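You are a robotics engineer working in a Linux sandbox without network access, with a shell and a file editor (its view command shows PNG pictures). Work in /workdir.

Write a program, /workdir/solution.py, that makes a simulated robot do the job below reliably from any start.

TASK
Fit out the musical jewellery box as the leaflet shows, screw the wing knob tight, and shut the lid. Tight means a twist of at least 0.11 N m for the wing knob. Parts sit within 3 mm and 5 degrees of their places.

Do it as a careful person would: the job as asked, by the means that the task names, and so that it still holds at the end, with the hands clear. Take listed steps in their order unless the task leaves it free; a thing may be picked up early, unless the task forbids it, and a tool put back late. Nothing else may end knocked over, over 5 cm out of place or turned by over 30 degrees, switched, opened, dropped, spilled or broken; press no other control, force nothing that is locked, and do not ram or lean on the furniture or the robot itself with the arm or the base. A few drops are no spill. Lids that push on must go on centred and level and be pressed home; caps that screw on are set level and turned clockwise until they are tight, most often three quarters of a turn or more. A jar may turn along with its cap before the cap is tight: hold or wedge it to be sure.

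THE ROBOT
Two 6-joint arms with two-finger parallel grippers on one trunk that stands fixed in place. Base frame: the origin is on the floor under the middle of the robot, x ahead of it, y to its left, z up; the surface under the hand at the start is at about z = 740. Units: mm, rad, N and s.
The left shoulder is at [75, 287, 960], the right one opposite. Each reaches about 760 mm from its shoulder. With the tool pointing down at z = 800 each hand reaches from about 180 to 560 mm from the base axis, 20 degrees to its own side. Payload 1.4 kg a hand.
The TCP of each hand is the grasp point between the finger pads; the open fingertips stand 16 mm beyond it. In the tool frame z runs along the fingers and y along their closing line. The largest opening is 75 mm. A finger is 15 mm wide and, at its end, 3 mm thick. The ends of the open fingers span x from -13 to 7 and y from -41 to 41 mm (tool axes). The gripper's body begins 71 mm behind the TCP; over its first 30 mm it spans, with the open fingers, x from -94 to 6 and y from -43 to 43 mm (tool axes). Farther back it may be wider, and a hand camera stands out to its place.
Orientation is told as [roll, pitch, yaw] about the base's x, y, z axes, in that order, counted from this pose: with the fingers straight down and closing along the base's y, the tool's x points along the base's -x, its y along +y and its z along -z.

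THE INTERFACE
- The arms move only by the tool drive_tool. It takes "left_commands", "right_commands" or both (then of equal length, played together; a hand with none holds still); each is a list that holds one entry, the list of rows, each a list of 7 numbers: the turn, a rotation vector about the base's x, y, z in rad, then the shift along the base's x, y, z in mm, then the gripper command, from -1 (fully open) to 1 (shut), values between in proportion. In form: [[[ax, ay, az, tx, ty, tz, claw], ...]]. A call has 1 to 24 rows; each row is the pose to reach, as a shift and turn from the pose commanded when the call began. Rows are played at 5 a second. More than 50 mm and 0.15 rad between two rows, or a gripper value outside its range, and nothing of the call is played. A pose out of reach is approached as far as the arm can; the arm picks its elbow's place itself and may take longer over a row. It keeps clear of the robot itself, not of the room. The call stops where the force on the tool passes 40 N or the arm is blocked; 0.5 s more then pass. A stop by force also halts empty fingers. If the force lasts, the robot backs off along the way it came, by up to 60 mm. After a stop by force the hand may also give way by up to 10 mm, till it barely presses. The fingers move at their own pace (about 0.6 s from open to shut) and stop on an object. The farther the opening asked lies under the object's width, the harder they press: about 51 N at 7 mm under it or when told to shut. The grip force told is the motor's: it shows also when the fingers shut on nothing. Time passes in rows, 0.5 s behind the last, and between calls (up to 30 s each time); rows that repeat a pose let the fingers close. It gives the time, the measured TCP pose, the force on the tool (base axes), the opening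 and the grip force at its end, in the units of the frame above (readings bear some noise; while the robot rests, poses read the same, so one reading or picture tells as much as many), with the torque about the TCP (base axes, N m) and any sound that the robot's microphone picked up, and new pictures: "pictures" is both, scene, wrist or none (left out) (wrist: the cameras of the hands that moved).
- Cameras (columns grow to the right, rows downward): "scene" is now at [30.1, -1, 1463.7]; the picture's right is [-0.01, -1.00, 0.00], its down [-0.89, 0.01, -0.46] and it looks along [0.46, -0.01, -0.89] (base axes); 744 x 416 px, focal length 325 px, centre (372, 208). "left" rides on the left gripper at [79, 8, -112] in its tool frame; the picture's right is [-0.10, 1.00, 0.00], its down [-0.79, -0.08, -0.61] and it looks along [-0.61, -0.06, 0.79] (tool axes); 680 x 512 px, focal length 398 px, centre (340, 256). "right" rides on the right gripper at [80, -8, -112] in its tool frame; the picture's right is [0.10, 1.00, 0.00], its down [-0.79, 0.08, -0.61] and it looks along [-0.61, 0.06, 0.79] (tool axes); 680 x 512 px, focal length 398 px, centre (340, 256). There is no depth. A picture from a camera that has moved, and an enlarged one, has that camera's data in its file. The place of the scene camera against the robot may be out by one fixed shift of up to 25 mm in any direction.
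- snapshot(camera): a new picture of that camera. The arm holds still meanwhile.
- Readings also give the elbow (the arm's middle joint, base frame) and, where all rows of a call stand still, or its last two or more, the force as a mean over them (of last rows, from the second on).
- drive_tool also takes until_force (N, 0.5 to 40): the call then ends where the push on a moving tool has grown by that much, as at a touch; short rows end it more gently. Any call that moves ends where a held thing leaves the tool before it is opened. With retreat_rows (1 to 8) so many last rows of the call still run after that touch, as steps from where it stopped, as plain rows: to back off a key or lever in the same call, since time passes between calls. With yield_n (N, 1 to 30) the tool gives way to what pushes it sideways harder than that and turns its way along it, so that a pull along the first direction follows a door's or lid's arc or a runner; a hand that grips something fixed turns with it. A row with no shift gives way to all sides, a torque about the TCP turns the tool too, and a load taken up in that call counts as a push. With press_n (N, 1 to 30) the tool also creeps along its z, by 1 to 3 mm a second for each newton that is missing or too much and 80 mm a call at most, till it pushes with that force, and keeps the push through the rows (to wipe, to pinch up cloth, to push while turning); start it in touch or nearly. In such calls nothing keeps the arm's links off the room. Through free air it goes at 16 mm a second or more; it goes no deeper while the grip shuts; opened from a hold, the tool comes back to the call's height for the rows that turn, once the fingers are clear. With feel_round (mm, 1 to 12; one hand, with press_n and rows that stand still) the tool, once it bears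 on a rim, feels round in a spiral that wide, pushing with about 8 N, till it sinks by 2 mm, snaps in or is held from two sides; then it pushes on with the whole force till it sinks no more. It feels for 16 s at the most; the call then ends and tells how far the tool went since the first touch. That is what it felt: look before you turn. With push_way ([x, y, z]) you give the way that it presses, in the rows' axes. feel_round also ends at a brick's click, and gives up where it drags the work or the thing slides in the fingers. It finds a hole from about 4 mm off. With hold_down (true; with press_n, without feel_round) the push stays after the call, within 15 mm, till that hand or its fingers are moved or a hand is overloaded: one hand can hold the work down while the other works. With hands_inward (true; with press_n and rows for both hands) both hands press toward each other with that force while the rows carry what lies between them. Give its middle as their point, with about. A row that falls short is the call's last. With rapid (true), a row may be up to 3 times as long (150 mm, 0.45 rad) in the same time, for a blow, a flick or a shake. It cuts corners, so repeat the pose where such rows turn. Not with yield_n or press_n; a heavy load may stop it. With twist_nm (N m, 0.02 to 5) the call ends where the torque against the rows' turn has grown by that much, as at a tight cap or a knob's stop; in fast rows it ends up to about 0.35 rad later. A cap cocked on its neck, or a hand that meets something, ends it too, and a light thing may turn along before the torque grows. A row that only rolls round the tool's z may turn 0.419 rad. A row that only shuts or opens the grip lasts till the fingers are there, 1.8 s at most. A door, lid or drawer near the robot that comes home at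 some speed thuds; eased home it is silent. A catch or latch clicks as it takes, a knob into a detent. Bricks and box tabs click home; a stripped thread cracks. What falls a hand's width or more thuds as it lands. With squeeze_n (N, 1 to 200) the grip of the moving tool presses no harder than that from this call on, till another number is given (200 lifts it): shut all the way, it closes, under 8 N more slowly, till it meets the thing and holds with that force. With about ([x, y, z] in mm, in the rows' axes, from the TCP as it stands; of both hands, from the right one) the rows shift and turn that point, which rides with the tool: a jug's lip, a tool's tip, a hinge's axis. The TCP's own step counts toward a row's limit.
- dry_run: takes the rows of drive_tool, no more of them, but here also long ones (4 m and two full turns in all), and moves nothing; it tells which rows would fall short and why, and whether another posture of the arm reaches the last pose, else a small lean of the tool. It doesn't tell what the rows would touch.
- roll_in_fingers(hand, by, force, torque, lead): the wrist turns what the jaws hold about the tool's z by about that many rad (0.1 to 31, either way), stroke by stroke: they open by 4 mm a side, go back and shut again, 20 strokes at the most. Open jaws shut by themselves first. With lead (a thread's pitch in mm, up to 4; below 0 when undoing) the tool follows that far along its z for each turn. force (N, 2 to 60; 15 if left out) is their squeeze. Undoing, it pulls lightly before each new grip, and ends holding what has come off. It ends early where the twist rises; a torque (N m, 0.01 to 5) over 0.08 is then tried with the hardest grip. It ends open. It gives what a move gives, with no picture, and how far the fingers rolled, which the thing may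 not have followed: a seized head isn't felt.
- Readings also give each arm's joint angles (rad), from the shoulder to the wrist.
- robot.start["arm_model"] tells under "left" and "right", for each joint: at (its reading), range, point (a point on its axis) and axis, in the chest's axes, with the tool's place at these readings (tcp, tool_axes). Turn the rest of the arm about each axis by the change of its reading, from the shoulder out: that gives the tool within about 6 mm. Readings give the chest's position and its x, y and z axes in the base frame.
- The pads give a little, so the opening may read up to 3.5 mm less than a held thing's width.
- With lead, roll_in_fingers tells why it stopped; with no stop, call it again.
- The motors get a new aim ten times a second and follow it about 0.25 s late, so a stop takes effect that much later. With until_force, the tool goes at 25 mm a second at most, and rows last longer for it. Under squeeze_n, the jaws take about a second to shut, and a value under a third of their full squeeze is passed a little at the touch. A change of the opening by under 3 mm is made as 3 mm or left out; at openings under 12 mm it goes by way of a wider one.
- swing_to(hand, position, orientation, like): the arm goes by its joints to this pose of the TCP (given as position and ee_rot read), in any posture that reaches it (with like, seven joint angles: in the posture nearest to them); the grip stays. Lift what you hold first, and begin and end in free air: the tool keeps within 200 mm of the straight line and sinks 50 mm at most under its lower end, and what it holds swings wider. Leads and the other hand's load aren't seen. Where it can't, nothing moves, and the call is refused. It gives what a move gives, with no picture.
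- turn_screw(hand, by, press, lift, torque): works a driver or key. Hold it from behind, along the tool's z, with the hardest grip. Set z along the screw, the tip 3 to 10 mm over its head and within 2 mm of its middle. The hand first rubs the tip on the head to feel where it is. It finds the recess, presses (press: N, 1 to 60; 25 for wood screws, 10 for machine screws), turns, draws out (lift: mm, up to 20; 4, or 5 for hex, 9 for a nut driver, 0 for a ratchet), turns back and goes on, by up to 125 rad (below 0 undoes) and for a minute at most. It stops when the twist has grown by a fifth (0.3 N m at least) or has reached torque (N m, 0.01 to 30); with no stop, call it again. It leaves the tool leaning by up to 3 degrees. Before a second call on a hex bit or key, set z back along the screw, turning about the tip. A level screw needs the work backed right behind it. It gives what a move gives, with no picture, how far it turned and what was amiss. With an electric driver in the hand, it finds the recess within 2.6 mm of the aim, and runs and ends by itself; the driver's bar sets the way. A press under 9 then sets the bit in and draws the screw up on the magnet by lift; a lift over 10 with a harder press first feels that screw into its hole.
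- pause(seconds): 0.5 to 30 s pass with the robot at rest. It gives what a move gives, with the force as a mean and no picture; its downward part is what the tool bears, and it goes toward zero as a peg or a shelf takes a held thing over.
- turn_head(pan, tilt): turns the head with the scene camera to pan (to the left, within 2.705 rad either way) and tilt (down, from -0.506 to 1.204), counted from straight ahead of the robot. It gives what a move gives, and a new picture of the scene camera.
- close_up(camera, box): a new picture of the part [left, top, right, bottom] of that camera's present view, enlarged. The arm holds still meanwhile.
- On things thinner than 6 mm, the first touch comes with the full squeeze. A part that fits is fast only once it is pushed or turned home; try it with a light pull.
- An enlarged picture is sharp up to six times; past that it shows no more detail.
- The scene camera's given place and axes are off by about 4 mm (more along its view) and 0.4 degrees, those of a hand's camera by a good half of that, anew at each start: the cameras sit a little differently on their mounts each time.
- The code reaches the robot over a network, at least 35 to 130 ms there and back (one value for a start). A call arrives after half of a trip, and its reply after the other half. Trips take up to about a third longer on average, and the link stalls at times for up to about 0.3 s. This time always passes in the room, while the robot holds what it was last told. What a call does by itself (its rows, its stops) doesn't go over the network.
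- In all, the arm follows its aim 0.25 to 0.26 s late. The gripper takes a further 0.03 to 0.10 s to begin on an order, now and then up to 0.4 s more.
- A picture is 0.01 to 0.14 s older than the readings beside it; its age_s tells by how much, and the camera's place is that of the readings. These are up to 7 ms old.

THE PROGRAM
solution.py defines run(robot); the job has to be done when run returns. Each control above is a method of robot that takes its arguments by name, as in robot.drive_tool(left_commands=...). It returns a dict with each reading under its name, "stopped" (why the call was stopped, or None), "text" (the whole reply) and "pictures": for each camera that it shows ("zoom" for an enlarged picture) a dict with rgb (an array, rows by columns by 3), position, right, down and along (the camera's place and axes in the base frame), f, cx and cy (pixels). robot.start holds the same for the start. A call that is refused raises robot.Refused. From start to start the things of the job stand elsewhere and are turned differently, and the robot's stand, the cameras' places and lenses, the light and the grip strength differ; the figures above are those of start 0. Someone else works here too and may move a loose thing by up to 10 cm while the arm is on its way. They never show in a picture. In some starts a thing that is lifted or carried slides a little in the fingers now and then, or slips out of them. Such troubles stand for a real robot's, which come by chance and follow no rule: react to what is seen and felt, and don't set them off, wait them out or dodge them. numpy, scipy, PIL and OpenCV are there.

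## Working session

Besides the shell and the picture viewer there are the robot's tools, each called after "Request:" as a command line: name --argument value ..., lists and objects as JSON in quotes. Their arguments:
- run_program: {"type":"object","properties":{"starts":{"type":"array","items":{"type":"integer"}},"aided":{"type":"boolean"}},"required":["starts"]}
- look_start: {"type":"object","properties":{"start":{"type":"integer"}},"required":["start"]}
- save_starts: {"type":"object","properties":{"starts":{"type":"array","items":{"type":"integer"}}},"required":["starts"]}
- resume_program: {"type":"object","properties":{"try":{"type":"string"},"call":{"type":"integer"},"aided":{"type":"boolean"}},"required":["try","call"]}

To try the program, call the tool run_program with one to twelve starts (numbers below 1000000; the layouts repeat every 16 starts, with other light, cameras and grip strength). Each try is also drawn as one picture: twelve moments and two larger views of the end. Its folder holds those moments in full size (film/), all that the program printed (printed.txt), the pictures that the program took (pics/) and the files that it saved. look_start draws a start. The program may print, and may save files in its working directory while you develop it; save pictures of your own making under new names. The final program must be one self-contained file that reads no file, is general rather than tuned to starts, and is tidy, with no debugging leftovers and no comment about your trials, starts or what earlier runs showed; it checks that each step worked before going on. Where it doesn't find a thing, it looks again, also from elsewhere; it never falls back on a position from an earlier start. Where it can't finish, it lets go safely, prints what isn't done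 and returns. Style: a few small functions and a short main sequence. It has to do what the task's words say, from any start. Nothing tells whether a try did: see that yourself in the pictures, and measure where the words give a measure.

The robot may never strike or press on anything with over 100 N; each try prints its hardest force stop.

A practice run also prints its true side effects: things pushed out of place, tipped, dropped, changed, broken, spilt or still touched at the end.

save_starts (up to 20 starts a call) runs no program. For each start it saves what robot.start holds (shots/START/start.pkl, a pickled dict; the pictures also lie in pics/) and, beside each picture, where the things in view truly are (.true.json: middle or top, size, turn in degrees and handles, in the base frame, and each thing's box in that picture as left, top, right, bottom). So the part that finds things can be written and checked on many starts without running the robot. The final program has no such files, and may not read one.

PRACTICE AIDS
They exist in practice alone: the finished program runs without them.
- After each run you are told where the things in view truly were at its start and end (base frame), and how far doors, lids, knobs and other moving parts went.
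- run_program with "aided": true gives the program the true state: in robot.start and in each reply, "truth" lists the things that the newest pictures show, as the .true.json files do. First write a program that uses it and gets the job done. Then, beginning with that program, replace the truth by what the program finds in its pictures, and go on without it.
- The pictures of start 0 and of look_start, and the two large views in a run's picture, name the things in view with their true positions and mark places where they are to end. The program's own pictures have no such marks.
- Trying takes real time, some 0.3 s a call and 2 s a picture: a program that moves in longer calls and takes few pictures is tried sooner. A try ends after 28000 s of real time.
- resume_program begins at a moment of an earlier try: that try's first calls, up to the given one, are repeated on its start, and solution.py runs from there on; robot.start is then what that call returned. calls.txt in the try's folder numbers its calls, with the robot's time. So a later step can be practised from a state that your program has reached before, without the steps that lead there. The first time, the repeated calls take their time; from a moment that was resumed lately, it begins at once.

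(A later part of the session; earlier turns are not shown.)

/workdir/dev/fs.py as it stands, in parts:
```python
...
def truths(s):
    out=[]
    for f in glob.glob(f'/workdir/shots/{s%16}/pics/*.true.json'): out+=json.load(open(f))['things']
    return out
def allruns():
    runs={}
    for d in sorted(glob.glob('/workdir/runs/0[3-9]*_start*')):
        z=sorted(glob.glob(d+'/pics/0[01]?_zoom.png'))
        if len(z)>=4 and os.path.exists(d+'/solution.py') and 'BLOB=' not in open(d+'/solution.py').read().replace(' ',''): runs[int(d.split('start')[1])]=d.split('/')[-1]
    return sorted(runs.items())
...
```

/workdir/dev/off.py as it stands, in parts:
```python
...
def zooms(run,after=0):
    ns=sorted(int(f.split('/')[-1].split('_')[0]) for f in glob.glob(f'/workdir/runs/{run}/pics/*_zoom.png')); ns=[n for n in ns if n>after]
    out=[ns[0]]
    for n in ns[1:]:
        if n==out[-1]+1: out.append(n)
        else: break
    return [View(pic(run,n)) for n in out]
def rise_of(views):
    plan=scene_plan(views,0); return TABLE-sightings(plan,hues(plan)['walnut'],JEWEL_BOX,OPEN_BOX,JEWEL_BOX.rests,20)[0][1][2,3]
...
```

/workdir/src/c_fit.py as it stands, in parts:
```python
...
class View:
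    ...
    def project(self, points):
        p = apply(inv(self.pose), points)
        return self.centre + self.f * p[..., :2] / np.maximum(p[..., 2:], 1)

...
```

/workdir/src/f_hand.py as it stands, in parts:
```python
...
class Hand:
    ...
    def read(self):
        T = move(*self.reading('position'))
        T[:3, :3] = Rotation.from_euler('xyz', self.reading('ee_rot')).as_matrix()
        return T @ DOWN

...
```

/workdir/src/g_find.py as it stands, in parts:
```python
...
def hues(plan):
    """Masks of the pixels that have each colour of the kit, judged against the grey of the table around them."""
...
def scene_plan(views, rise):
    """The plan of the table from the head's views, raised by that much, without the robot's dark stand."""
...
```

```bash
cd /workdir; cat src/i_bench.py src/g_stray.py; cat dev/fs.py dev/off.py
```

```text
class Bench:
    """The robot at the table, with what it knows of the things there."""

    def __init__(self, robot):
        self.link, self.things = Link(robot), kit()
        self.hands, self.box, self.ground = self.link.hands, self.things[0], np.zeros((0, 2))
        self.rise = None  # how much higher the head is than it is told to be
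        self.home = None  # where the box stood, once it has been drawn away from there

    def other(self, hand):
        return self.hands[hand is self.hands[0]]

    def holding(self, thing):
        return next((hand for hand in self.hands if hand.load is thing), None)

    def contents(self):
        """The things that have been fitted into the box."""
        return [thing for thing in self.things if thing.holder is self.box and not thing.fallen]

    def seated(self, kind, seat):
        return next((t for t in self.contents() if t.kind is kind and norm((t.slot - seat)[:2, 3]) < 5), None)

    def standing(self, *without):
        """The things that stand somewhere known, but for these."""
        return [thing for thing in self.things if thing.pose is not None and thing not in without and not self.holding(thing)]

    def missing(self):
        return [thing for thing in self.things if thing.pose is None and not self.holding(thing)]

    def obstacles(self, hand, *without):
        return [(STAND, move(*hand.shift))] + [(thing.kind.shape, thing.pose) for thing in self.standing(*without)]

    def spots(self, thing, count):
        """The poses, at some points of the table well apart, in which there is room for the thing, or else most room."""
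        radius, chosen = thing.kind.shape.radius, []
        width = 12 if thing.kind.plank else radius
        inside = apply(self.box.pose @ HINGE, [*product(range(-100, 101, 20), range(-120, 121, 20), [0])])
        taken = np.vstack([inside, *(apply(t.pose, t.kind.shape.points[::3]) for t in self.standing(thing))])[:, :2]
        points = sorted(self.ground, key=lambda p: norm((p[0] - 340, (abs(p[1]) - 170) / 2)))
        poses = np.array([[flat(*p, yaw) for yaw in np.radians(range(0, 360, 30))] for p in points])
        spines = poses[..., :2, 3] + np.multiply.outer(np.linspace(width - radius, radius - width, 7), poses[..., :2, 0])
        room = np.minimum(KDTree(taken).query(spines)[0] - width, 48 - KDTree(points).query(spines)[0]).min(0)
        good = room > min(14, room.max() - 6)
        for k in np.flatnonzero(good.any(1)):
            if len(chosen) < count and all(norm(points[k] - points[other]) > 90 for other in chosen):
                chosen.append(k)
        return poses[chosen][good[chosen]]

    def place(self, thing, pose):
        """Takes note of where a thing is, and with it what is in it."""
        thing.pose = pose
        for part in self.things:
            if part.holder is thing:
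                part.pose = None if pose is None else pose @ part.slot

    def go(self, hand, T):
        other = self.other(hand)
        hand.resync()
        hand.follow(route(hand, T, self.obstacles(hand) + [(gripper(round(other.gap)), other.pose), (LENS, other.pose)]))

    def park(self, *hands):
        for hand in hands:
            s = SIDE[hand.side]
            T = flat(180, -520 * s, -0.9 * s, 980) @ turn('y', -0.45) @ DOWN
            if norm(between(hand.pose, T)[:3]) > 50:
                self.go(hand, T)

    def reach(self, hand, T):
        """Brings the hand over T, with the other one out of its way."""
        self.park(self.other(hand))
        self.go(hand, raised(T, LIFT))
        hand.jolt = (hand.jolt + JOLT) / 2

    def survey(self):
        """Finds the things anew from the head, and then the hands' errors."""
        self.park(*self.hands)
        views = scene_views(self.link)
        if self.rise is None:
            plan = scene_plan(views, 0)
            boxes = sightings(plan, hues(plan)['walnut'], JEWEL_BOX, OPEN_BOX, JEWEL_BOX.rests, 20)
            if not boxes:
                raise Trouble('the box is not to be seen')
            self.rise = TABLE - boxes[0][1][2, 3]
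        for thing in self.standing():
            if thing.kind is not LEAFLET_KIND:
                thing.pose, thing.glimpses = None, (*thing.glimpses[:thing.fallen], thing.pose)
        plan = scene_plan(views, self.rise)
        known = find(plan, [thing for thing in self.things if not self.holding(thing)])
        note('survey', [t.kind.name for t in self.things if t.pose is None])
        if self.box.pose is None:
            raise Trouble('the box is not to be seen')
        self.ground = known_ground(plan, known, self.standing())
        for hand in self.hands:
            if not hand.load:
                self.learn(hand)

    def learn(self, hand):
        """Finds, over the box, how the camera sits and how far the hand lies off its readings."""
        box = self.box.pose
        poses = (flat(*box[:2, 3], bearing(hand, box), 900) @ move(-back) @ turn('y', -lean) @ DOWN
                 for back, lean in ((70, 0.2), (130, 0.5), (190, 0.8)))
        T = next((T for T in poses if leeway(hand.solve(T)) > 0), None)
        if T is None:
            return
        self.park(self.other(hand))
        hand.grip(75)
        self.go(hand, T)
        if not hand.learnt:
            hand.calibrate([View(self.link.robot.start['pictures'][hand.side]), hand.look()])
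        T, support = locate(hand.anchored(hand.look()), laden(self.box, self.things), box, (20, 20, 20, 0.06, 0.06, 0.06), 40,
                            [(0, 0, z, 0, 0, yaw) for z in (-12, 12) for yaw in (-0.07, 0, 0.07)])
        note('learn', hand.side, support, between(box, T))
        if support > 0.45:
            hand.correct(box @ inv(T) @ hand.pose)
            hand.learnt = True
        elif not hand.learnt:
            self.place(self.box, None)
            raise Trouble('the box is not where it was')

    def peer(self, spot):
        """Looks for the missing things round a spot of the table, if a free hand gets there."""
        ways, (x, y) = [], spot[:2, 3]
        for hand in (hand for hand in self.hands if not hand.load):
            poses = [flat(x, y, bearing(hand, spot)) @ move(-75 * lean) @ turn('y', -lean) for lean in (0, 0.4, 0.8)]
            poses += [flat(x + 60, y, yaw) for yaw in (-1.5, 1.5)]
            ways += [(effort(hand, T, [LIFT]) + 0.3 * (k > 2), hand, T) for k, M in enumerate(poses) for T in [raised(M, 20) @ DOWN]
                     if clearance(raised(T, LIFT), 75, self.obstacles(hand)) > 5]
        cost, hand, T = min(ways, key=lambda way: way[0], default=[np.inf] * 3)
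        if cost < np.inf:
            self.reach(hand, T)
            plan = plan_of([hand.anchored(hand.look())])
            rows, columns = np.indices(plan.mask.shape)
            plan.mask &= np.hypot(columns - plan.centre[0], rows - plan.centre[1]) < 1.9 * plan.f
            find(plan, [thing for thing in self.things if not self.holding(thing)])
            note('scan', hand.side, T[:2, 3].round(), [t.kind.name for t in self.things if t.pose is None])

    def views_round(self, points, anchor):
        """Views of these points from two sides and from the head, each posed by what it shows of the anchor."""
        spot, eyes, views = move(*points.mean(0)), [], []
        ways = [(hand, flat(*spot[:2, 3], bearing(hand, spot), TABLE + 45) @ move(-75 * lean) @ turn('y', -lean) @ turn('z', roll) @ DOWN)
                for hand in self.hands if not hand.load for lean in (0, 0.35, 0.7) for roll in (0, -0.7, 0.7, -1.4, 1.4)]
        for hand, T in sorted((way for way in ways if effort(*way, [LIFT]) < 6), key=lambda way: effort(*way, [LIFT]) - abs(way[1][1, 0])):
            eye = (raised(T, LIFT) @ hand.mount)[:3, 3]
            if len(views) < 2 and all(norm(eye - other) > 75 for other in eyes):
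                eyes.append(eye)
                hand.grip(75)
                self.reach(hand, T)
                if view := self.glance(hand, anchor, 20, 0.4):
                    views.append(hand.anchored(view))
        self.park(*self.hands)
        view = head_view(self.link, np.vstack([points, apply(anchor.pose, anchor.kind.shape.corners)]))
        view.pose = raised(view.pose, self.rise)
        T, support = locate(view, laden(anchor, self.things), anchor.pose, (20, 20, 1, 0.003, 0.003, 0.03), 30)
        view.pose = anchor.pose @ inv(T) @ view.pose
        note('head anchor', support, between(anchor.pose, T))
        return views + [view] * (support > 0.35)

    def rummage(self, thing):
        """Looks for a thing that has fallen on or beside others."""
        def distance(other):
            return np.linalg.norm((apply(other.pose, other.kind.shape.points) - middle)[:, :2], axis=1).min()

        spot, reach = thing.glimpses[0], thing.kind.shape.radius + thing.kind.bounce
        middle = apply(spot, thing.kind.shape.middle)
        near = [other for other in self.standing() if other.kind.colour and distance(other) < reach + 30]
        anchors = [other for other in near if other.kind in (JEWEL_BOX, DIVIDER_RACK, PARTS_REST) and distance(other) < reach]
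        if anchors:
            anchor = min(anchors, key=lambda other: distance(other) - other.kind.shape.radius / 3)
            views = self.views_round(block(-reach, reach, -reach, reach, TABLE, TABLE + 30) + (*middle[:2], 0), anchor)
            if not views:
                return
            merit, T = stray(views, [(other.kind.shape, other.pose) for other in near], thing.kind, spot)
            if thing.kind.twist and anchor is self.box:
                note('stud', merit, on_stud(views, anchor.pose)[0])
                merit, T = max((merit, T), on_stud(views, anchor.pose), key=lambda fit: fit[0])
            note('rummage', thing.kind.name, anchor.kind.name, merit, between(anchor.pose, T))
            if merit > 0.3:
                thing.holder, thing.slot, thing.pose = anchor, inv(anchor.pose) @ T, T

    def look_round(self):
        """Looks for whatever is missing: where it fell, then from the head."""
        for thing in self.missing():
            if thing.fallen and thing.glimpses and self.box.pose is not None:
                self.rummage(thing)
        if self.missing():
            self.survey()

    def search(self, sought):
        """Looks closely where anything is glimpsed, then under the robot's stand and elsewhere, till one of these things is found."""
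        raster = [move(x, y) for x, step in ((200, 100), (380, 150), (520, 150)) for y in range(450, -451, -step)]
        seen = []
        while all(thing.pose is None for thing in sought) and len(seen) < 40:
            spots = [T for T in sum(((thing.holder or thing).glimpses for thing in sought), ()) + tuple(raster)
                     if all(norm((T - M)[:2, 3]) > 40 for M in seen)]
            if not spots:
                break
            seen.append(spots[0])
            self.peer(spots[0])
        for thing in sought:
            thing.glimpses = thing.glimpses[:thing.fallen]

    def fetchable(self, kind):
        """The handiest loose thing of this kind, but first one that is held or has fallen; looks for it if need be."""
        loose = [thing for thing in self.things if thing.kind is kind and thing not in self.contents()]
        for thing in filter(self.holding, loose):
            return thing
        sought = [thing for thing in loose if thing.fallen] or loose
        if all(thing.pose is None for thing in sought):
            self.look_round()
            self.search(sought)
        found = [thing for thing in sought if thing.pose is not None]
        if not found:
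            thing = sought[0]
            thing.fallen, (thing.holder or thing).faded = thing.fallen or not kind.plank, True
            raise Trouble(f'no {kind.name} is to be seen')
        return min(found, key=lambda thing: norm((thing.pose - self.box.pose)[:2, 3]))

    def glance(self, hand, thing, reach, least):
        """Looks at a thing that stands level; mends its place, the hand's height and tilt, and the pose of the load.

        Gives the view, or None if the fit has less than the least support."""
        view = hand.look()
        near = [t for t in self.standing() if t.kind.colour and norm((t.pose - thing.pose)[:2, 3]) < 130]
        if hand.load:
            view.blockers = [(t.kind.shape, inv(hand.pose) @ t.pose, -1) for t in near]
            hand.check_load(view)
        hand.anchored(view).blockers += [(hand.form, hand.pose @ hand.held, 2)] if hand.load else []
        view.blockers += [(t.kind.shape, t.pose, 1.5) for t in near if t is not thing and not (t.holder is thing and t.kind.plank)]
        T, support = thing.pose, 0
        for doubt, yaws in ((reach, [0]), (reach + 15, (0, -0.13, 0.13, -0.26) if thing is self.box else [0])):
            if support < 0.55:
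                spread = np.array([0, 0, 0.5, 0.003, 0.003, 0]) + doubt * np.array([1, 1, 0.15, 0.0005, 0.0005, 0.005])
                M, merit = locate(view, laden(thing, self.things), thing.pose, spread, doubt, [(0, 0, 0, 0, 0, yaw) for yaw in yaws])
                if merit > support + 0.1 * (support > 0.35):
                    T, support = M, merit
        note('sight', thing.kind.name, support, between(thing.pose, T))
        if support < least:
            return None
        self.place(thing, nudge(thing.pose, between(thing.pose, T) * (1, 1, 0, 0, 0, 1)))
        hand.correct(thing.pose @ inv(T) @ hand.pose)
        return view

    def sight(self, hand, thing, reach, least=None):
        """The same for a thing that has to be there."""
        view = self.glance(hand, thing, reach, least or (0.4 if thing is self.box else 0.35))
        if view is None:
            thing.mislay()
            self.place(thing, None)
            raise Trouble(f'the {thing.kind.name} is not where it was')
        return view

    def inspect(self, hand, part, reach=4):
        """The pose in which the hand's camera sees a part in the box, and how well that is borne out."""
        view = hand.anchored(self.sight(hand, self.box, 6))
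        view.blockers += [(BOX, self.box.pose, -1)] + [(t.kind.shape, t.pose, 0.5) for t in self.contents() if t is not part]
        if part.kind.twist:
            variants = [(0, 0, 0, 0, 0, yaw) for yaw in np.radians(range(-90, 90, 18))]
        else:
            tipping = part.pose[:3, 1] / part.kind.shape.radius
            variants = [(0, 0, z, *way * z * tipping) for z in (0, 6, 13) for way in (BOTH if part.kind.plank and z else [0])]
        T, support = locate(view, part.kind.shape, part.pose, (1.5, 1.5, 3, 0.03, 0.03, 0.05 + part.kind.twist, 0.6), reach, variants)
        note('inspect', part.kind.name, support, between(part.pose, T))
        return T, support


# ---------------------------------------------------------------- finding things that have fallen among others

class Relief:
    """The heights of known shapes, at every mm round a spot."""

    def __init__(self, known, spot, reach):
        self.corner = np.round(spot[:2, 3]) - reach
        grid = self.corner + np.moveaxis(np.indices((2 * reach + 1,) * 2), 0, -1)
        self.heights = np.full(grid.shape[:2], TABLE, np.float32)
        for T, planes in ((T, planes) for shape, T in known for planes in shape.planes):
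            normals = planes[:, :3] @ T[:3, :3].T
            under = normals[:, 2] < -1e-3
            slope = np.where(under, normals[:, 2], np.maximum(normals[:, 2], 2e-3))
            z = (normals @ T[:3, 3] - planes[:, 3] - grid @ normals[:, :2].T) / slope
            top = z[..., ~under].min(-1)
            np.maximum(self.heights, top, self.heights, where=top > z[..., under].max(-1), casting='unsafe')

    def cells(self, points):
        return tuple(np.moveaxis(np.clip(np.round(points[..., :2] - self.corner), 0, len(self.heights) - 1).astype(int), -1, 0))

    def lift(self, points):
        """How far the points have to be raised to rest on the relief."""
        return (self.heights[self.cells(points)] - points[:, 2]).max()

    def lifts(self, points, away):
        """The same for each of several sets of points, shifted along x and y in steps of 3 mm, up to so far either way."""
        windows = sliding_window_view(self.heights, (2 * away + 1,) * 2)[..., ::3, ::3]
        return (windows[self.cells(points - away)] - points[..., 2, None, None].astype(np.float32)).max(-3)


def discount(view, known, width):
    """Lets the known shapes hide things in the view, and masks their own edges by so many pixels."""
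    view.blockers = view.blockers + [(shape, T, -1) for shape, T in known]
    drawn = np.zeros(view.mask.shape, bool)
    for shape, T in known:
        _, _, uv, normal = outline(view, shape, T)
        for along in range(-3, 4):
            drawn[tuple((uv + along * normal[:, ::-1] * (1, -1)).round().astype(int).T[::-1])] = True
    view.mask = view.mask & ~ndimage.binary_dilation(drawn, iterations=width)


class Clues:
    """What a view shows, besides the known shapes, of a thing of some kind that lies on their relief."""

    def __init__(self, view, known, relief, kind):
        x, y = relief.corner + len(relief.heights) // 2
        self.plan, self.share = plan_of([view], area=(x - 240, x + 240, y - 240, y + 240)), kind.share
        self.colour = hues(self.plan)[kind.colour] | (kind.colour == 'steel')  # steel mirrors any colour
        self.plan.mask = ndimage.minimum_filter(self.plan.mask, 5)
        discount(self.plan, known, 2)
        mask, self.plan.mask, self.plan.blockers = self.plan.mask, np.ones_like(self.plan.mask), []
        edges = ndimage.maximum_filter(np.where(mask, edge_maps(self.plan.tone), UNSEEN), (1, 3, 3))
        self.edges = ndimage.gaussian_filter(edges, (0, 1, 1))
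        self.cover = np.zeros(mask.shape)  # the height at which each ray meets the relief
        pixels = np.moveaxis(np.indices(mask.shape)[::-1], 0, -1)
        for z in np.arange(TABLE + 4, relief.heights.max(), 3):
            self.cover[relief.heights[relief.cells(self.plan.on_level(pixels, z))].reshape(mask.shape) > z] = z

    def at(self, points):
        """The rows and columns of the points in the plan, and which of the points show."""
        col, row = np.moveaxis(np.clip(self.plan.project(points).round().astype(int), 0, self.plan.size - 1), -1, 0)
        return row, col, self.cover[row, col] < points[..., 2] + 2

    def rate(self, shape, T, shifts):
        """How well the edges, and how well the colour, bear out the shape at T under each of these shifts."""
        _, points, _, normal = outline(self.plan, shape, T)
        if len(points) < 10:
            return np.full(len(shifts), UNSEEN), np.ones(len(shifts))
        points, (sector, weight) = points[::1 + len(points) // 60], rarity(normal[::1 + len(points) // 60])
        row, col, shown = self.at(points + shifts[:, None])
        edges = np.average(np.where(shown, self.edges[sector, row, col], UNSEEN), 1, weight)
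        row, col, shown = self.at(0.6 * points + 0.4 * apply(T, shape.middle) + shifts[:, None])
        return edges, 0.5 + 0.5 * np.minimum(1, ((self.colour[row, col] & shown).sum(1) + 1) / (self.share * shown.sum(1) + 1))


def core(shape, rest, grain):
    """Points of a shape, drawn in from its sides as it lies in that way, so that it slips into tight openings."""
    points = shape.points[np.unique(np.round(shape.points / grain), axis=0, return_index=True)[1]]
    return points - (points - shape.middle) * np.minimum(2.5 * (1 - abs(rest[2, :3])) / (shape.high - shape.middle), 1)


def landings(kind, relief, spot):
    """The poses in which a thing may come to rest near a spot, as pairs of one pose and the shifts of that."""
    shape = kind.shape
    for rest in (move(), *(rest for rest in ways_to_lie(kind) if rest[2, 2] < 0.9)):
        centred, points = move(*-apply(rest, shape.middle)) @ rest, core(shape, rest, 4)
        half = np.ptp(apply(rest, shape.corners), axis=0) / 2
        pitches, rolls = (np.clip(np.array([-17, -10, -4, 0, 4, 10, 17]) / max(size, 20), -0.75, 0.75) for size in half[:2])
        for yaw in np.arange(0, np.pi * (2 - kind.twofold), min(0.3, 4.5 / norm(half[:2]))):
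            poses = np.array([[flat(*spot[:2, 3], yaw, TABLE + 20) @ turn('y', pitch) @ turn('x', roll) @ centred
                               for roll in rolls] for pitch in pitches])
            lifts = relief.lifts(points @ poses[..., :3, :3].swapaxes(2, 3) + poses[..., None, :3, 3], kind.bounce)
            steady = lifts < ndimage.minimum_filter(lifts, (3, 3, 1, 1)) + 0.3
            for i, j in np.argwhere(steady.any((2, 3))):
                yield poses[i, j], np.c_[3 * np.argwhere(steady[i, j]) - kind.bounce, lifts[i, j][steady[i, j]]]


def stray(views, known, kind, spot):
    """The merit and the pose of the best fit of a thing that lies anyhow among known shapes, near the pose that it fell from."""
    def rated(T, support):
        shown = np.mean([visible(view, shape, T) for view in views])
        colour = np.mean([clue.rate(coarse, T, np.zeros((1, 3)))[1] for clue in clues])
        lift = relief.lift(apply(T, core(shape, T, 1)))
        rested = raised(T, np.clip(lift, -4, 2)) @ turn('z', np.pi * (kind.twofold and T[2, 1] < 0))
        return support * shown ** 0.3 * colour * np.exp(-(lift / 7) ** 2), rested

    def best_near(point):
        guesses = []
        for T, shifts in landings(kind, relief, move(*point)):
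            edges, colour = np.mean([clue.rate(coarse, T, shifts) for clue in clues], axis=0)
            guesses.append(((edges * colour).max(), move(*shifts[(edges * colour).argmax()]) @ T))
        return max((rated(*refine(views, shape, T, (3, 3, 2, 0.12, 0.12, 0.1), (8, 6, 4, 3, 2))[:2])
                    for _, T in sorted(guesses, key=lambda guess: -guess[0])[:40]), key=lambda fit: fit[0])

    shape, middle = kind.shape, apply(spot, kind.shape.middle)
    glass = [(GLASS, T) for other, T in known if other is OPEN_BOX]
    relief = Relief(known + glass, move(*middle), int(shape.radius + 2 * kind.bounce + 40))
    clues = [Clues(view, known, relief, kind) for view in views]
    coarse = Shape(shape.solids, max(1.5, shape.radius / 20), shape.crease)
    for view in views:
        discount(view, known, 3)
    fit = best_near(middle)
    found = apply(fit[1], shape.middle)
    return max(fit, best_near(found), key=lambda fit: fit[0]) if abs(found - middle)[:2].max() > kind.bounce - 16 else fit


def on_stud(views, box):
    """The merit and the pose of the best fit of the knob on its stud."""
    fits = (refine(views, KNOB, box @ STUD @ turn('z', yaw), (1, 1, 2, 0.03, 0.03, 0.2), (8, 6, 4, 3, 2))
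            for yaw in np.arange(0, np.pi, 0.25))
    return max(((0.75 * support, T) for T, support, _ in fits), key=lambda fit: fit[0])
"""offline finder over first surveys: fs.py part nparts gain"""
exec(open('/workdir/dev/off.py').read())
import time,os
cv2.setNumThreads(1)
NM={'box':'jewellery box','rack':'divider rack','rest':'parts rest','movement':'music movement','cover':'movement cover','pillow':'watch pillow'}
def truths(s):
    out=[]
    for f in glob.glob(f'/workdir/shots/{s%16}/pics/*.true.json'): out+=json.load(open(f))['things']
    return out
def allruns():
    runs={}
    for d in sorted(glob.glob('/workdir/runs/0[3-9]*_start*')):
        z=sorted(glob.glob(d+'/pics/0[01]?_zoom.png'))
        if len(z)>=4 and os.path.exists(d+'/solution.py') and 'BLOB=' not in open(d+'/solution.py').read().replace(' ',''): runs[int(d.split('start')[1])]=d.split('/')[-1]
    return sorted(runs.items())
if len(sys.argv)>3:
  part,n,gain=int(sys.argv[1]),int(sys.argv[2]),float(sys.argv[3])
  for s,run in allruns()[part::n]:
    t0=time.time(); v=zooms(run)
    if gain!=1:
        for x in v: x.rgb=np.clip(x.rgb*gain,0,253).astype(np.uint8)
    try: r=rise_of(v)
    except IndexError: print(s,'NO BOX'); continue
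    plan=scene_plan(v,r); th=kit(); find(plan,th); tr=truths(s); miss=[];false=[]
    for t in th:
        nm=NM.get(t.kind.name,t.kind.name)
        if t.kind in(LEAFLET_KIND,JEWEL_BOX) or t.kind.plank: continue
        c=[x for x in tr if x['name']==nm]
        if t.pose is None: miss.append(t.kind.name)
        elif c and not any(norm(apply(t.pose,t.kind.shape.middle)[:2]-x['centre'][:2])<35 for x in c): false.append((t.kind.name,t.pose[:2,3].round().tolist(),len(c)))
    print(s,s%16,'table',int(np.median(plan.rgb[plan.mask])),'miss',miss,'false',false,'%.0fs'%(time.time()-t0),flush=True)
import sys,json,glob,cv2,numpy as np
src=''.join(open(f).read() for f in sorted(glob.glob('/workdir/src/*.py')))
def note(*a): pass
tell=spy=note
exec(src)
np.set_printoptions(suppress=True,linewidth=200,precision=2)
def pic(run,n):
    f=glob.glob(f'/workdir/runs/{run}/pics/{n:03d}_*.png')[0]; d=json.load(open(f[:-3]+'json')); d['rgb']=cv2.imread(f)[...,::-1].copy(); return d
def zooms(run,after=0):
    ns=sorted(int(f.split('/')[-1].split('_')[0]) for f in glob.glob(f'/workdir/runs/{run}/pics/*_zoom.png')); ns=[n for n in ns if n>after]
    out=[ns[0]]
    for n in ns[1:]:
        if n==out[-1]+1: out.append(n)
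        else: break
    return [View(pic(run,n)) for n in out]
def rise_of(views):
    plan=scene_plan(views,0); return TABLE-sightings(plan,hues(plan)['walnut'],JEWEL_BOX,OPEN_BOX,JEWEL_BOX.rests,20)[0][1][2,3]
def draw(view,shape,T,img):
    _,_,uv,nm=outline(view,shape,T)
    if len(uv):
        off,w=match_edges(view,uv,nm,2)
        for p,o,ww in zip(uv,off,w): cv2.circle(img,tuple(np.round(p*16).astype(int).tolist()),10,(0,255,0) if ww>0.2 and abs(o)<1 else (255,0,255),-1,cv2.LINE_AA,4)
    return img
```

```bash
cd /workdir; nproc; cat > /tmp/cv.py <<'EOF'
import sys
sys.argv=sys.argv[:1]+sys.argv[1:3]
exec(open('/workdir/dev/fs.py').read())
part,n=int(sys.argv[1]),int(sys.argv[2])
import pickle
for s,run in allruns()[part::n]:
    v=zooms(run)
    try: r=rise_of(v)
    except IndexError: continue
    pickle.dump(r,open(f'/tmp/rise_{s}.pkl','wb'))
    plan=scene_plan(v,r)
    tr=truths(s)
    c=[x for x in tr if x['name']=='movement cover'][0]
    H=hues(plan)
    p=plan.project(np.array([c['centre']],float))[0].astype(int)
    sl=np.s_[p[1]-22:p[1]+22,p[0]-22:p[0]+22]
    print(s,s%16,'rgb',np.median(plan.rgb[sl].reshape(-1,3),0),'table',np.median(plan.rgb[plan.mask],0),{k:round(float(H[k][sl].mean()),2) for k in ('brass','cream','wood','bare')},flush=True)
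EOF
(OMP_NUM_THREADS=1 python3 /tmp/cv.py 0 2 > /tmp/cv0.txt &  OMP_NUM_THREADS=1 python3 /tmp/cv.py 1 2 > /tmp/cv1.txt; wait); cat /tmp/cv0.txt /tmp/cv1.txt | sort -k2,2n -k1,1n | cut -c1-150
```

```text
2
0 0 rgb [174. 139.  42.] table [113. 114. 108.] {'brass': 0.99, 'cream': 0.0, 'wood': 0.01, 'bare': 0.0}
64 0 rgb [164. 131.  38.] table [118. 120. 118.] {'brass': 0.99, 'cream': 0.0, 'wood': 0.03, 'bare': 0.0}
80 0 rgb [125.  90.   8.] table [127. 119. 110.] {'brass': 0.91, 'cream': 0.0, 'wood': 0.1, 'bare': 0.0}
128 0 rgb [203. 154.  45.] table [118. 111. 109.] {'brass': 0.99, 'cream': 0.0, 'wood': 0.0, 'bare': 0.0}
144 0 rgb [235. 177.  66.] table [131. 123. 118.] {'brass': 0.98, 'cream': 0.0, 'wood': 0.18, 'bare': 0.0}
160 0 rgb [212. 171.  62.] table [125. 126. 122.] {'brass': 1.0, 'cream': 0.0, 'wood': 0.0, 'bare': 0.0}
176 0 rgb [210. 166.  62.] table [151. 148. 142.] {'brass': 0.91, 'cream': 0.0, 'wood': 0.04, 'bare': 0.0}
1 1 rgb [254. 200.  71.] table [186. 181. 172.] {'brass': 1.0, 'cream': 0.0, 'wood': 0.79, 'bare': 0.0}
65 1 rgb [150. 114.  29.] table [109. 105. 106.] {'brass': 0.91, 'cream': 0.0, 'wood': 0.02, 'bare': 0.0}
81 1 rgb [162. 128.  31.] table [101. 100.  95.] {'brass': 0.99, 'cream': 0.0, 'wood': 0.01, 'bare': 0.0}
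129 1 rgb [170. 134.  42.] table [116. 115. 112.] {'brass': 0.99, 'cream': 0.0, 'wood': 0.0, 'bare': 0.0}
145 1 rgb [152. 133.  45.] table [106. 118. 125.] {'brass': 0.95, 'cream': 0.0, 'wood': 0.07, 'bare': 0.0}
161 1 rgb [241. 186.  73.] table [174. 167. 160.] {'brass': 0.99, 'cream': 0.0, 'wood': 0.41, 'bare': 0.0}
177 1 rgb [230. 179.  65.] table [152. 146. 135.] {'brass': 1.0, 'cream': 0.0, 'wood': 0.01, 'bare': 0.0}
2 2 rgb [215. 177.  84.] table [108. 110. 106.] {'brass': 1.0, 'cream': 0.0, 'wood': 0.4, 'bare': 0.0}
114 2 rgb [181. 144.  56.] table [99. 99. 99.] {'brass': 0.99, 'cream': 0.0, 'wood': 0.01, 'bare': 0.0}
146 2 rgb [250. 209. 100.] table [158. 159. 150.] {'brass': 0.98, 'cream': 0.0, 'wood': 0.83, 'bare': 0.0}
162 2 rgb [174. 140.  41.] table [92. 92. 85.] {'brass': 0.97, 'cream': 0.0, 'wood': 0.01, 'bare': 0.0}
178 2 rgb [207. 169.  66.] table [124. 123. 113.] {'brass': 0.94, 'cream': 0.0, 'wood': 0.18, 'bare': 0.0}
3 3 rgb [253. 228. 185.] table [133. 135. 140.] {'brass': 1.0, 'cream': 0.95, 'wood': 0.97, 'bare': 0.0}
67 3 rgb [232. 205. 147.] table [121. 124. 117.] {'brass': 0.72, 'cream': 0.26, 'wood': 0.97, 'bare': 0.0}
131 3 rgb [252. 230. 189.] table [140. 141. 142.] {'brass': 1.0, 'cream': 0.96, 'wood': 0.97, 'bare': 0.0}
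147 3 rgb [255. 246. 207.] table [174. 166. 161.] {'brass': 0.92, 'cream': 0.88, 'wood': 0.88, 'bare': 0.56}
163 3 rgb [254. 230. 183.] table [152. 147. 143.] {'brass': 1.0, 'cream': 0.96, 'wood': 0.97, 'bare': 0.31}
179 3 rgb [236. 207. 162.] table [135. 128. 119.] {'brass': 0.06, 'cream': 0.96, 'wood': 0.02, 'bare': 0.0}
4 4 rgb [172. 130.  27.] table [155. 149. 139.] {'brass': 0.99, 'cream': 0.0, 'wood': 0.0, 'bare': 0.0}
20 4 rgb [243. 198. 115.] table [103. 100.  93.] {'brass': 0.98, 'cream': 0.0, 'wood': 0.85, 'bare': 0.0}
36 4 rgb [112.  84.   7.] table [123. 118. 103.] {'brass': 0.96, 'cream': 0.0, 'wood': 0.05, 'bare': 0.0}
52 4 rgb [183. 143.  42.] table [143. 140. 131.] {'brass': 0.91, 'cream': 0.0, 'wood': 0.09, 'bare': 0.0}
132 4 rgb [254. 218. 142.] table [145. 142. 134.] {'brass': 0.95, 'cream': 0.08, 'wood': 0.93, 'bare': 0.0}
148 4 rgb [249. 220. 163.] table [136. 134. 127.] {'brass': 1.0, 'cream': 0.75, 'wood': 0.85, 'bare': 0.0}
164 4 rgb [246. 204. 125.] table [126. 123. 122.] {'brass': 0.98, 'cream': 0.0, 'wood': 0.97, 'bare': 0.0}
180 4 rgb [255. 232. 192.] table [178. 164. 151.] {'brass': 0.9, 'cream': 0.93, 'wood': 0.87, 'bare': 0.69}
5 5 rgb [152. 117.  23.] table [129. 126. 118.] {'brass': 1.0, 'cream': 0.0, 'wood': 0.0, 'bare': 0.0}
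69 5 rgb [162. 131.  39.] table [122. 125. 127.] {'brass': 0.87, 'cream': 0.0, 'wood': 0.02, 'bare': 0.0}
85 5 rgb [98. 76.  4.] table [129. 129. 128.] {'brass': 1.0, 'cream': 0.0, 'wood': 0.0, 'bare': 0.0}
133 5 rgb [135. 105.  16.] table [107. 105.  95.] {'brass': 1.0, 'cream': 0.0, 'wood': 0.0, 'bare': 0.0}
165 5 rgb [152. 117.  30.] table [124. 122. 125.] {'brass': 0.88, 'cream': 0.0, 'wood': 0.04, 'bare': 0.0}
181 5 rgb [157. 124.  24.] table [134. 134. 129.] {'brass': 0.99, 'cream': 0.0, 'wood': 0.0, 'bare': 0.0}
6 6 rgb [130. 100.  19.] table [129. 124. 123.] {'brass': 0.98, 'cream': 0.0, 'wood': 0.0, 'bare': 0.0}
22 6 rgb [249. 220. 162.] table [118. 119. 120.] {'brass': 0.59, 'cream': 0.34, 'wood': 0.62, 'bare': 0.12}
38 6 rgb [116.  86.   6.] table [146. 139. 123.] {'brass': 1.0, 'cream': 0.0, 'wood': 0.01, 'bare': 0.0}
54 6 rgb [255. 251. 195.] table [160. 161. 155.] {'brass': 1.0, 'cream': 0.95, 'wood': 0.97, 'bare': 0.74}
118 6 rgb [254. 205. 114.] table [107. 101.  91.] {'brass': 0.97, 'cream': 0.0, 'wood': 0.97, 'bare': 0.0}
150 6 rgb [117. 102.  75.] table [56. 54. 50.] {'brass': 0.71, 'cream': 0.69, 'wood': 0.74, 'bare': 0.08}
166 6 rgb [249. 221. 176.] table [124. 119. 114.] {'brass': 1.0, 'cream': 0.8, 'wood': 0.83, 'bare': 0.0}
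7 7 rgb [230. 188.  82.] table [145. 145. 141.] {'brass': 0.98, 'cream': 0.0, 'wood': 0.17, 'bare': 0.0}
119 7 rgb [228. 177.  55.] table [146. 140. 126.] {'brass': 1.0, 'cream': 0.0, 'wood': 0.11, 'bare': 0.0}
151 7 rgb [235. 187.  82.] table [132. 131. 140.] {'brass': 0.98, 'cream': 0.0, 'wood': 0.29, 'bare': 0.0}
8 8 rgb [181. 144.  43.] table [131. 131. 125.] {'brass': 0.99, 'cream': 0.0, 'wood': 0.0, 'bare': 0.0}
72 8 rgb [235. 186.  84.] table [163. 156. 154.] {'brass': 0.74, 'cream': 0.0, 'wood': 0.3, 'bare': 0.0}
88 8 rgb [188. 157.  59.] table [141. 146. 149.] {'brass': 1.0, 'cream': 0.0, 'wood': 0.0, 'bare': 0.0}
136 8 rgb [239.  186.5  78. ] table [171. 164. 151.] {'brass': 1.0, 'cream': 0.0, 'wood': 0.14, 'bare': 0.0}
152 8 rgb [153. 112.  24.] table [107. 100.  95.] {'brass': 0.99, 'cream': 0.0, 'wood': 0.02, 'bare': 0.0}
168 8 rgb [178. 140.  41.] table [143. 139. 137.] {'brass': 1.0, 'cream': 0.0, 'wood': 0.0, 'bare': 0.0}
9 9 rgb [253. 213. 138.] table [152. 152. 146.] {'brass': 0.9, 'cream': 0.04, 'wood': 0.75, 'bare': 0.0}
137 9 rgb [255. 208. 112.] table [171. 161. 147.] {'brass': 0.96, 'cream': 0.0, 'wood': 0.95, 'bare': 0.0}
10 10 rgb [255. 222. 170.] table [135. 128. 121.] {'brass': 1.0, 'cream': 0.93, 'wood': 0.97, 'bare': 0.0}
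138 10 rgb [231. 213. 151.] table [131. 138. 134.] {'brass': 0.64, 'cream': 0.38, 'wood': 0.97, 'bare': 0.05}
154 10 rgb [235. 215. 170.] table [133. 136. 133.] {'brass': 0.15, 'cream': 0.84, 'wood': 0.84, 'bare': 0.08}
170 10 rgb [249. 221. 157.] table [138. 141. 139.] {'brass': 0.94, 'cream': 0.24, 'wood': 0.97, 'bare': 0.0}
11 11 rgb [255. 224. 159.] table [142. 137. 132.] {'brass': 1.0, 'cream': 0.28, 'wood': 0.91, 'bare': 0.0}
27 11 rgb [242. 207. 156.] table [138. 130. 120.] {'brass': 0.21, 'cream': 0.96, 'wood': 0.65, 'bare': 0.0}
43 11 rgb [98. 74.  5.] table [102. 102.  94.] {'brass': 0.94, 'cream': 0.0, 'wood': 0.11, 'bare': 0.0}
59 11 rgb [255. 229. 184.] table [165. 160. 152.] {'brass': 0.97, 'cream': 0.96, 'wood': 0.98, 'bare': 0.52}
139 11 rgb [233. 201. 127.] table [112. 111. 104.] {'brass': 0.99, 'cream': 0.0, 'wood': 0.97, 'bare': 0.0}
171 11 rgb [252. 226. 180.] table [140. 139. 133.] {'brass': 1.0, 'cream': 0.93, 'wood': 0.95, 'bare': 0.0}
12 12 rgb [250. 216. 162.] table [151. 147. 146.] {'brass': 1.0, 'cream': 0.54, 'wood': 0.97, 'bare': 0.0}
108 12 rgb [255. 217. 160.] table [151. 143. 131.] {'brass': 1.0, 'cream': 0.89, 'wood': 0.93, 'bare': 0.0}
156 12 rgb [236. 203. 153.] table [128. 122. 118.] {'brass': 0.73, 'cream': 0.92, 'wood': 0.62, 'bare': 0.0}
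172 12 rgb [254. 217. 139.] table [152. 150. 145.] {'brass': 0.79, 'cream': 0.02, 'wood': 0.81, 'bare': 0.02}
13 13 rgb [218. 177.  74.] table [128. 129. 137.] {'brass': 0.99, 'cream': 0.0, 'wood': 0.01, 'bare': 0.0}
77 13 rgb [248. 200. 115.] table [159. 155. 147.] {'brass': 0.89, 'cream': 0.0, 'wood': 0.86, 'bare': 0.0}
93 13 rgb [214. 168.  60.] table [125. 122. 119.] {'brass': 1.0, 'cream': 0.0, 'wood': 0.0, 'bare': 0.0}
141 13 rgb [237. 195.  78.] table [145. 146. 145.] {'brass': 0.99, 'cream': 0.0, 'wood': 0.37, 'bare': 0.0}
173 13 rgb [230. 195.  99.] table [156. 162. 169.] {'brass': 0.86, 'cream': 0.0, 'wood': 0.25, 'bare': 0.0}
14 14 rgb [107.  81.   7.] table [106. 103.  96.] {'brass': 0.89, 'cream': 0.0, 'wood': 0.02, 'bare': 0.0}
110 14 rgb [255. 249. 195.] table [154. 150. 146.] {'brass': 1.0, 'cream': 0.96, 'wood': 0.97, 'bare': 0.06}
158 14 rgb [240. 209. 155.] table [119. 116. 109.] {'brass': 0.98, 'cream': 0.92, 'wood': 0.95, 'bare': 0.0}
174 14 rgb [255. 220. 157.] table [108. 106. 107.] {'brass': 1.0, 'cream': 0.14, 'wood': 0.97, 'bare': 0.0}
31 15 rgb [225. 207. 178.] table [139. 138. 140.] {'brass': 0.03, 'cream': 0.95, 'wood': 0.01, 'bare': 0.63}
47 15 rgb [90. 66.  3.] table [103. 100.  96.] {'brass': 1.0, 'cream': 0.0, 'wood': 0.03, 'bare': 0.0}
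63 15 rgb [246. 222. 179.] table [128. 128. 126.] {'brass': 0.99, 'cream': 0.87, 'wood': 0.91, 'bare': 0.0}
111 15 rgb [246. 223. 182.] table [131. 131. 124.] {'brass': 1.0, 'cream': 0.96, 'wood': 0.96, 'bare': 0.0}
159 15 rgb [255. 231. 184.] table [135. 131. 123.] {'brass': 1.0, 'cream': 0.97, 'wood': 0.98, 'bare': 0.0}
175 15 rgb [255. 245. 206.] table [177. 174. 168.] {'brass': 1.0, 'cream': 0.96, 'wood': 0.97, 'bare': 0.77}
```

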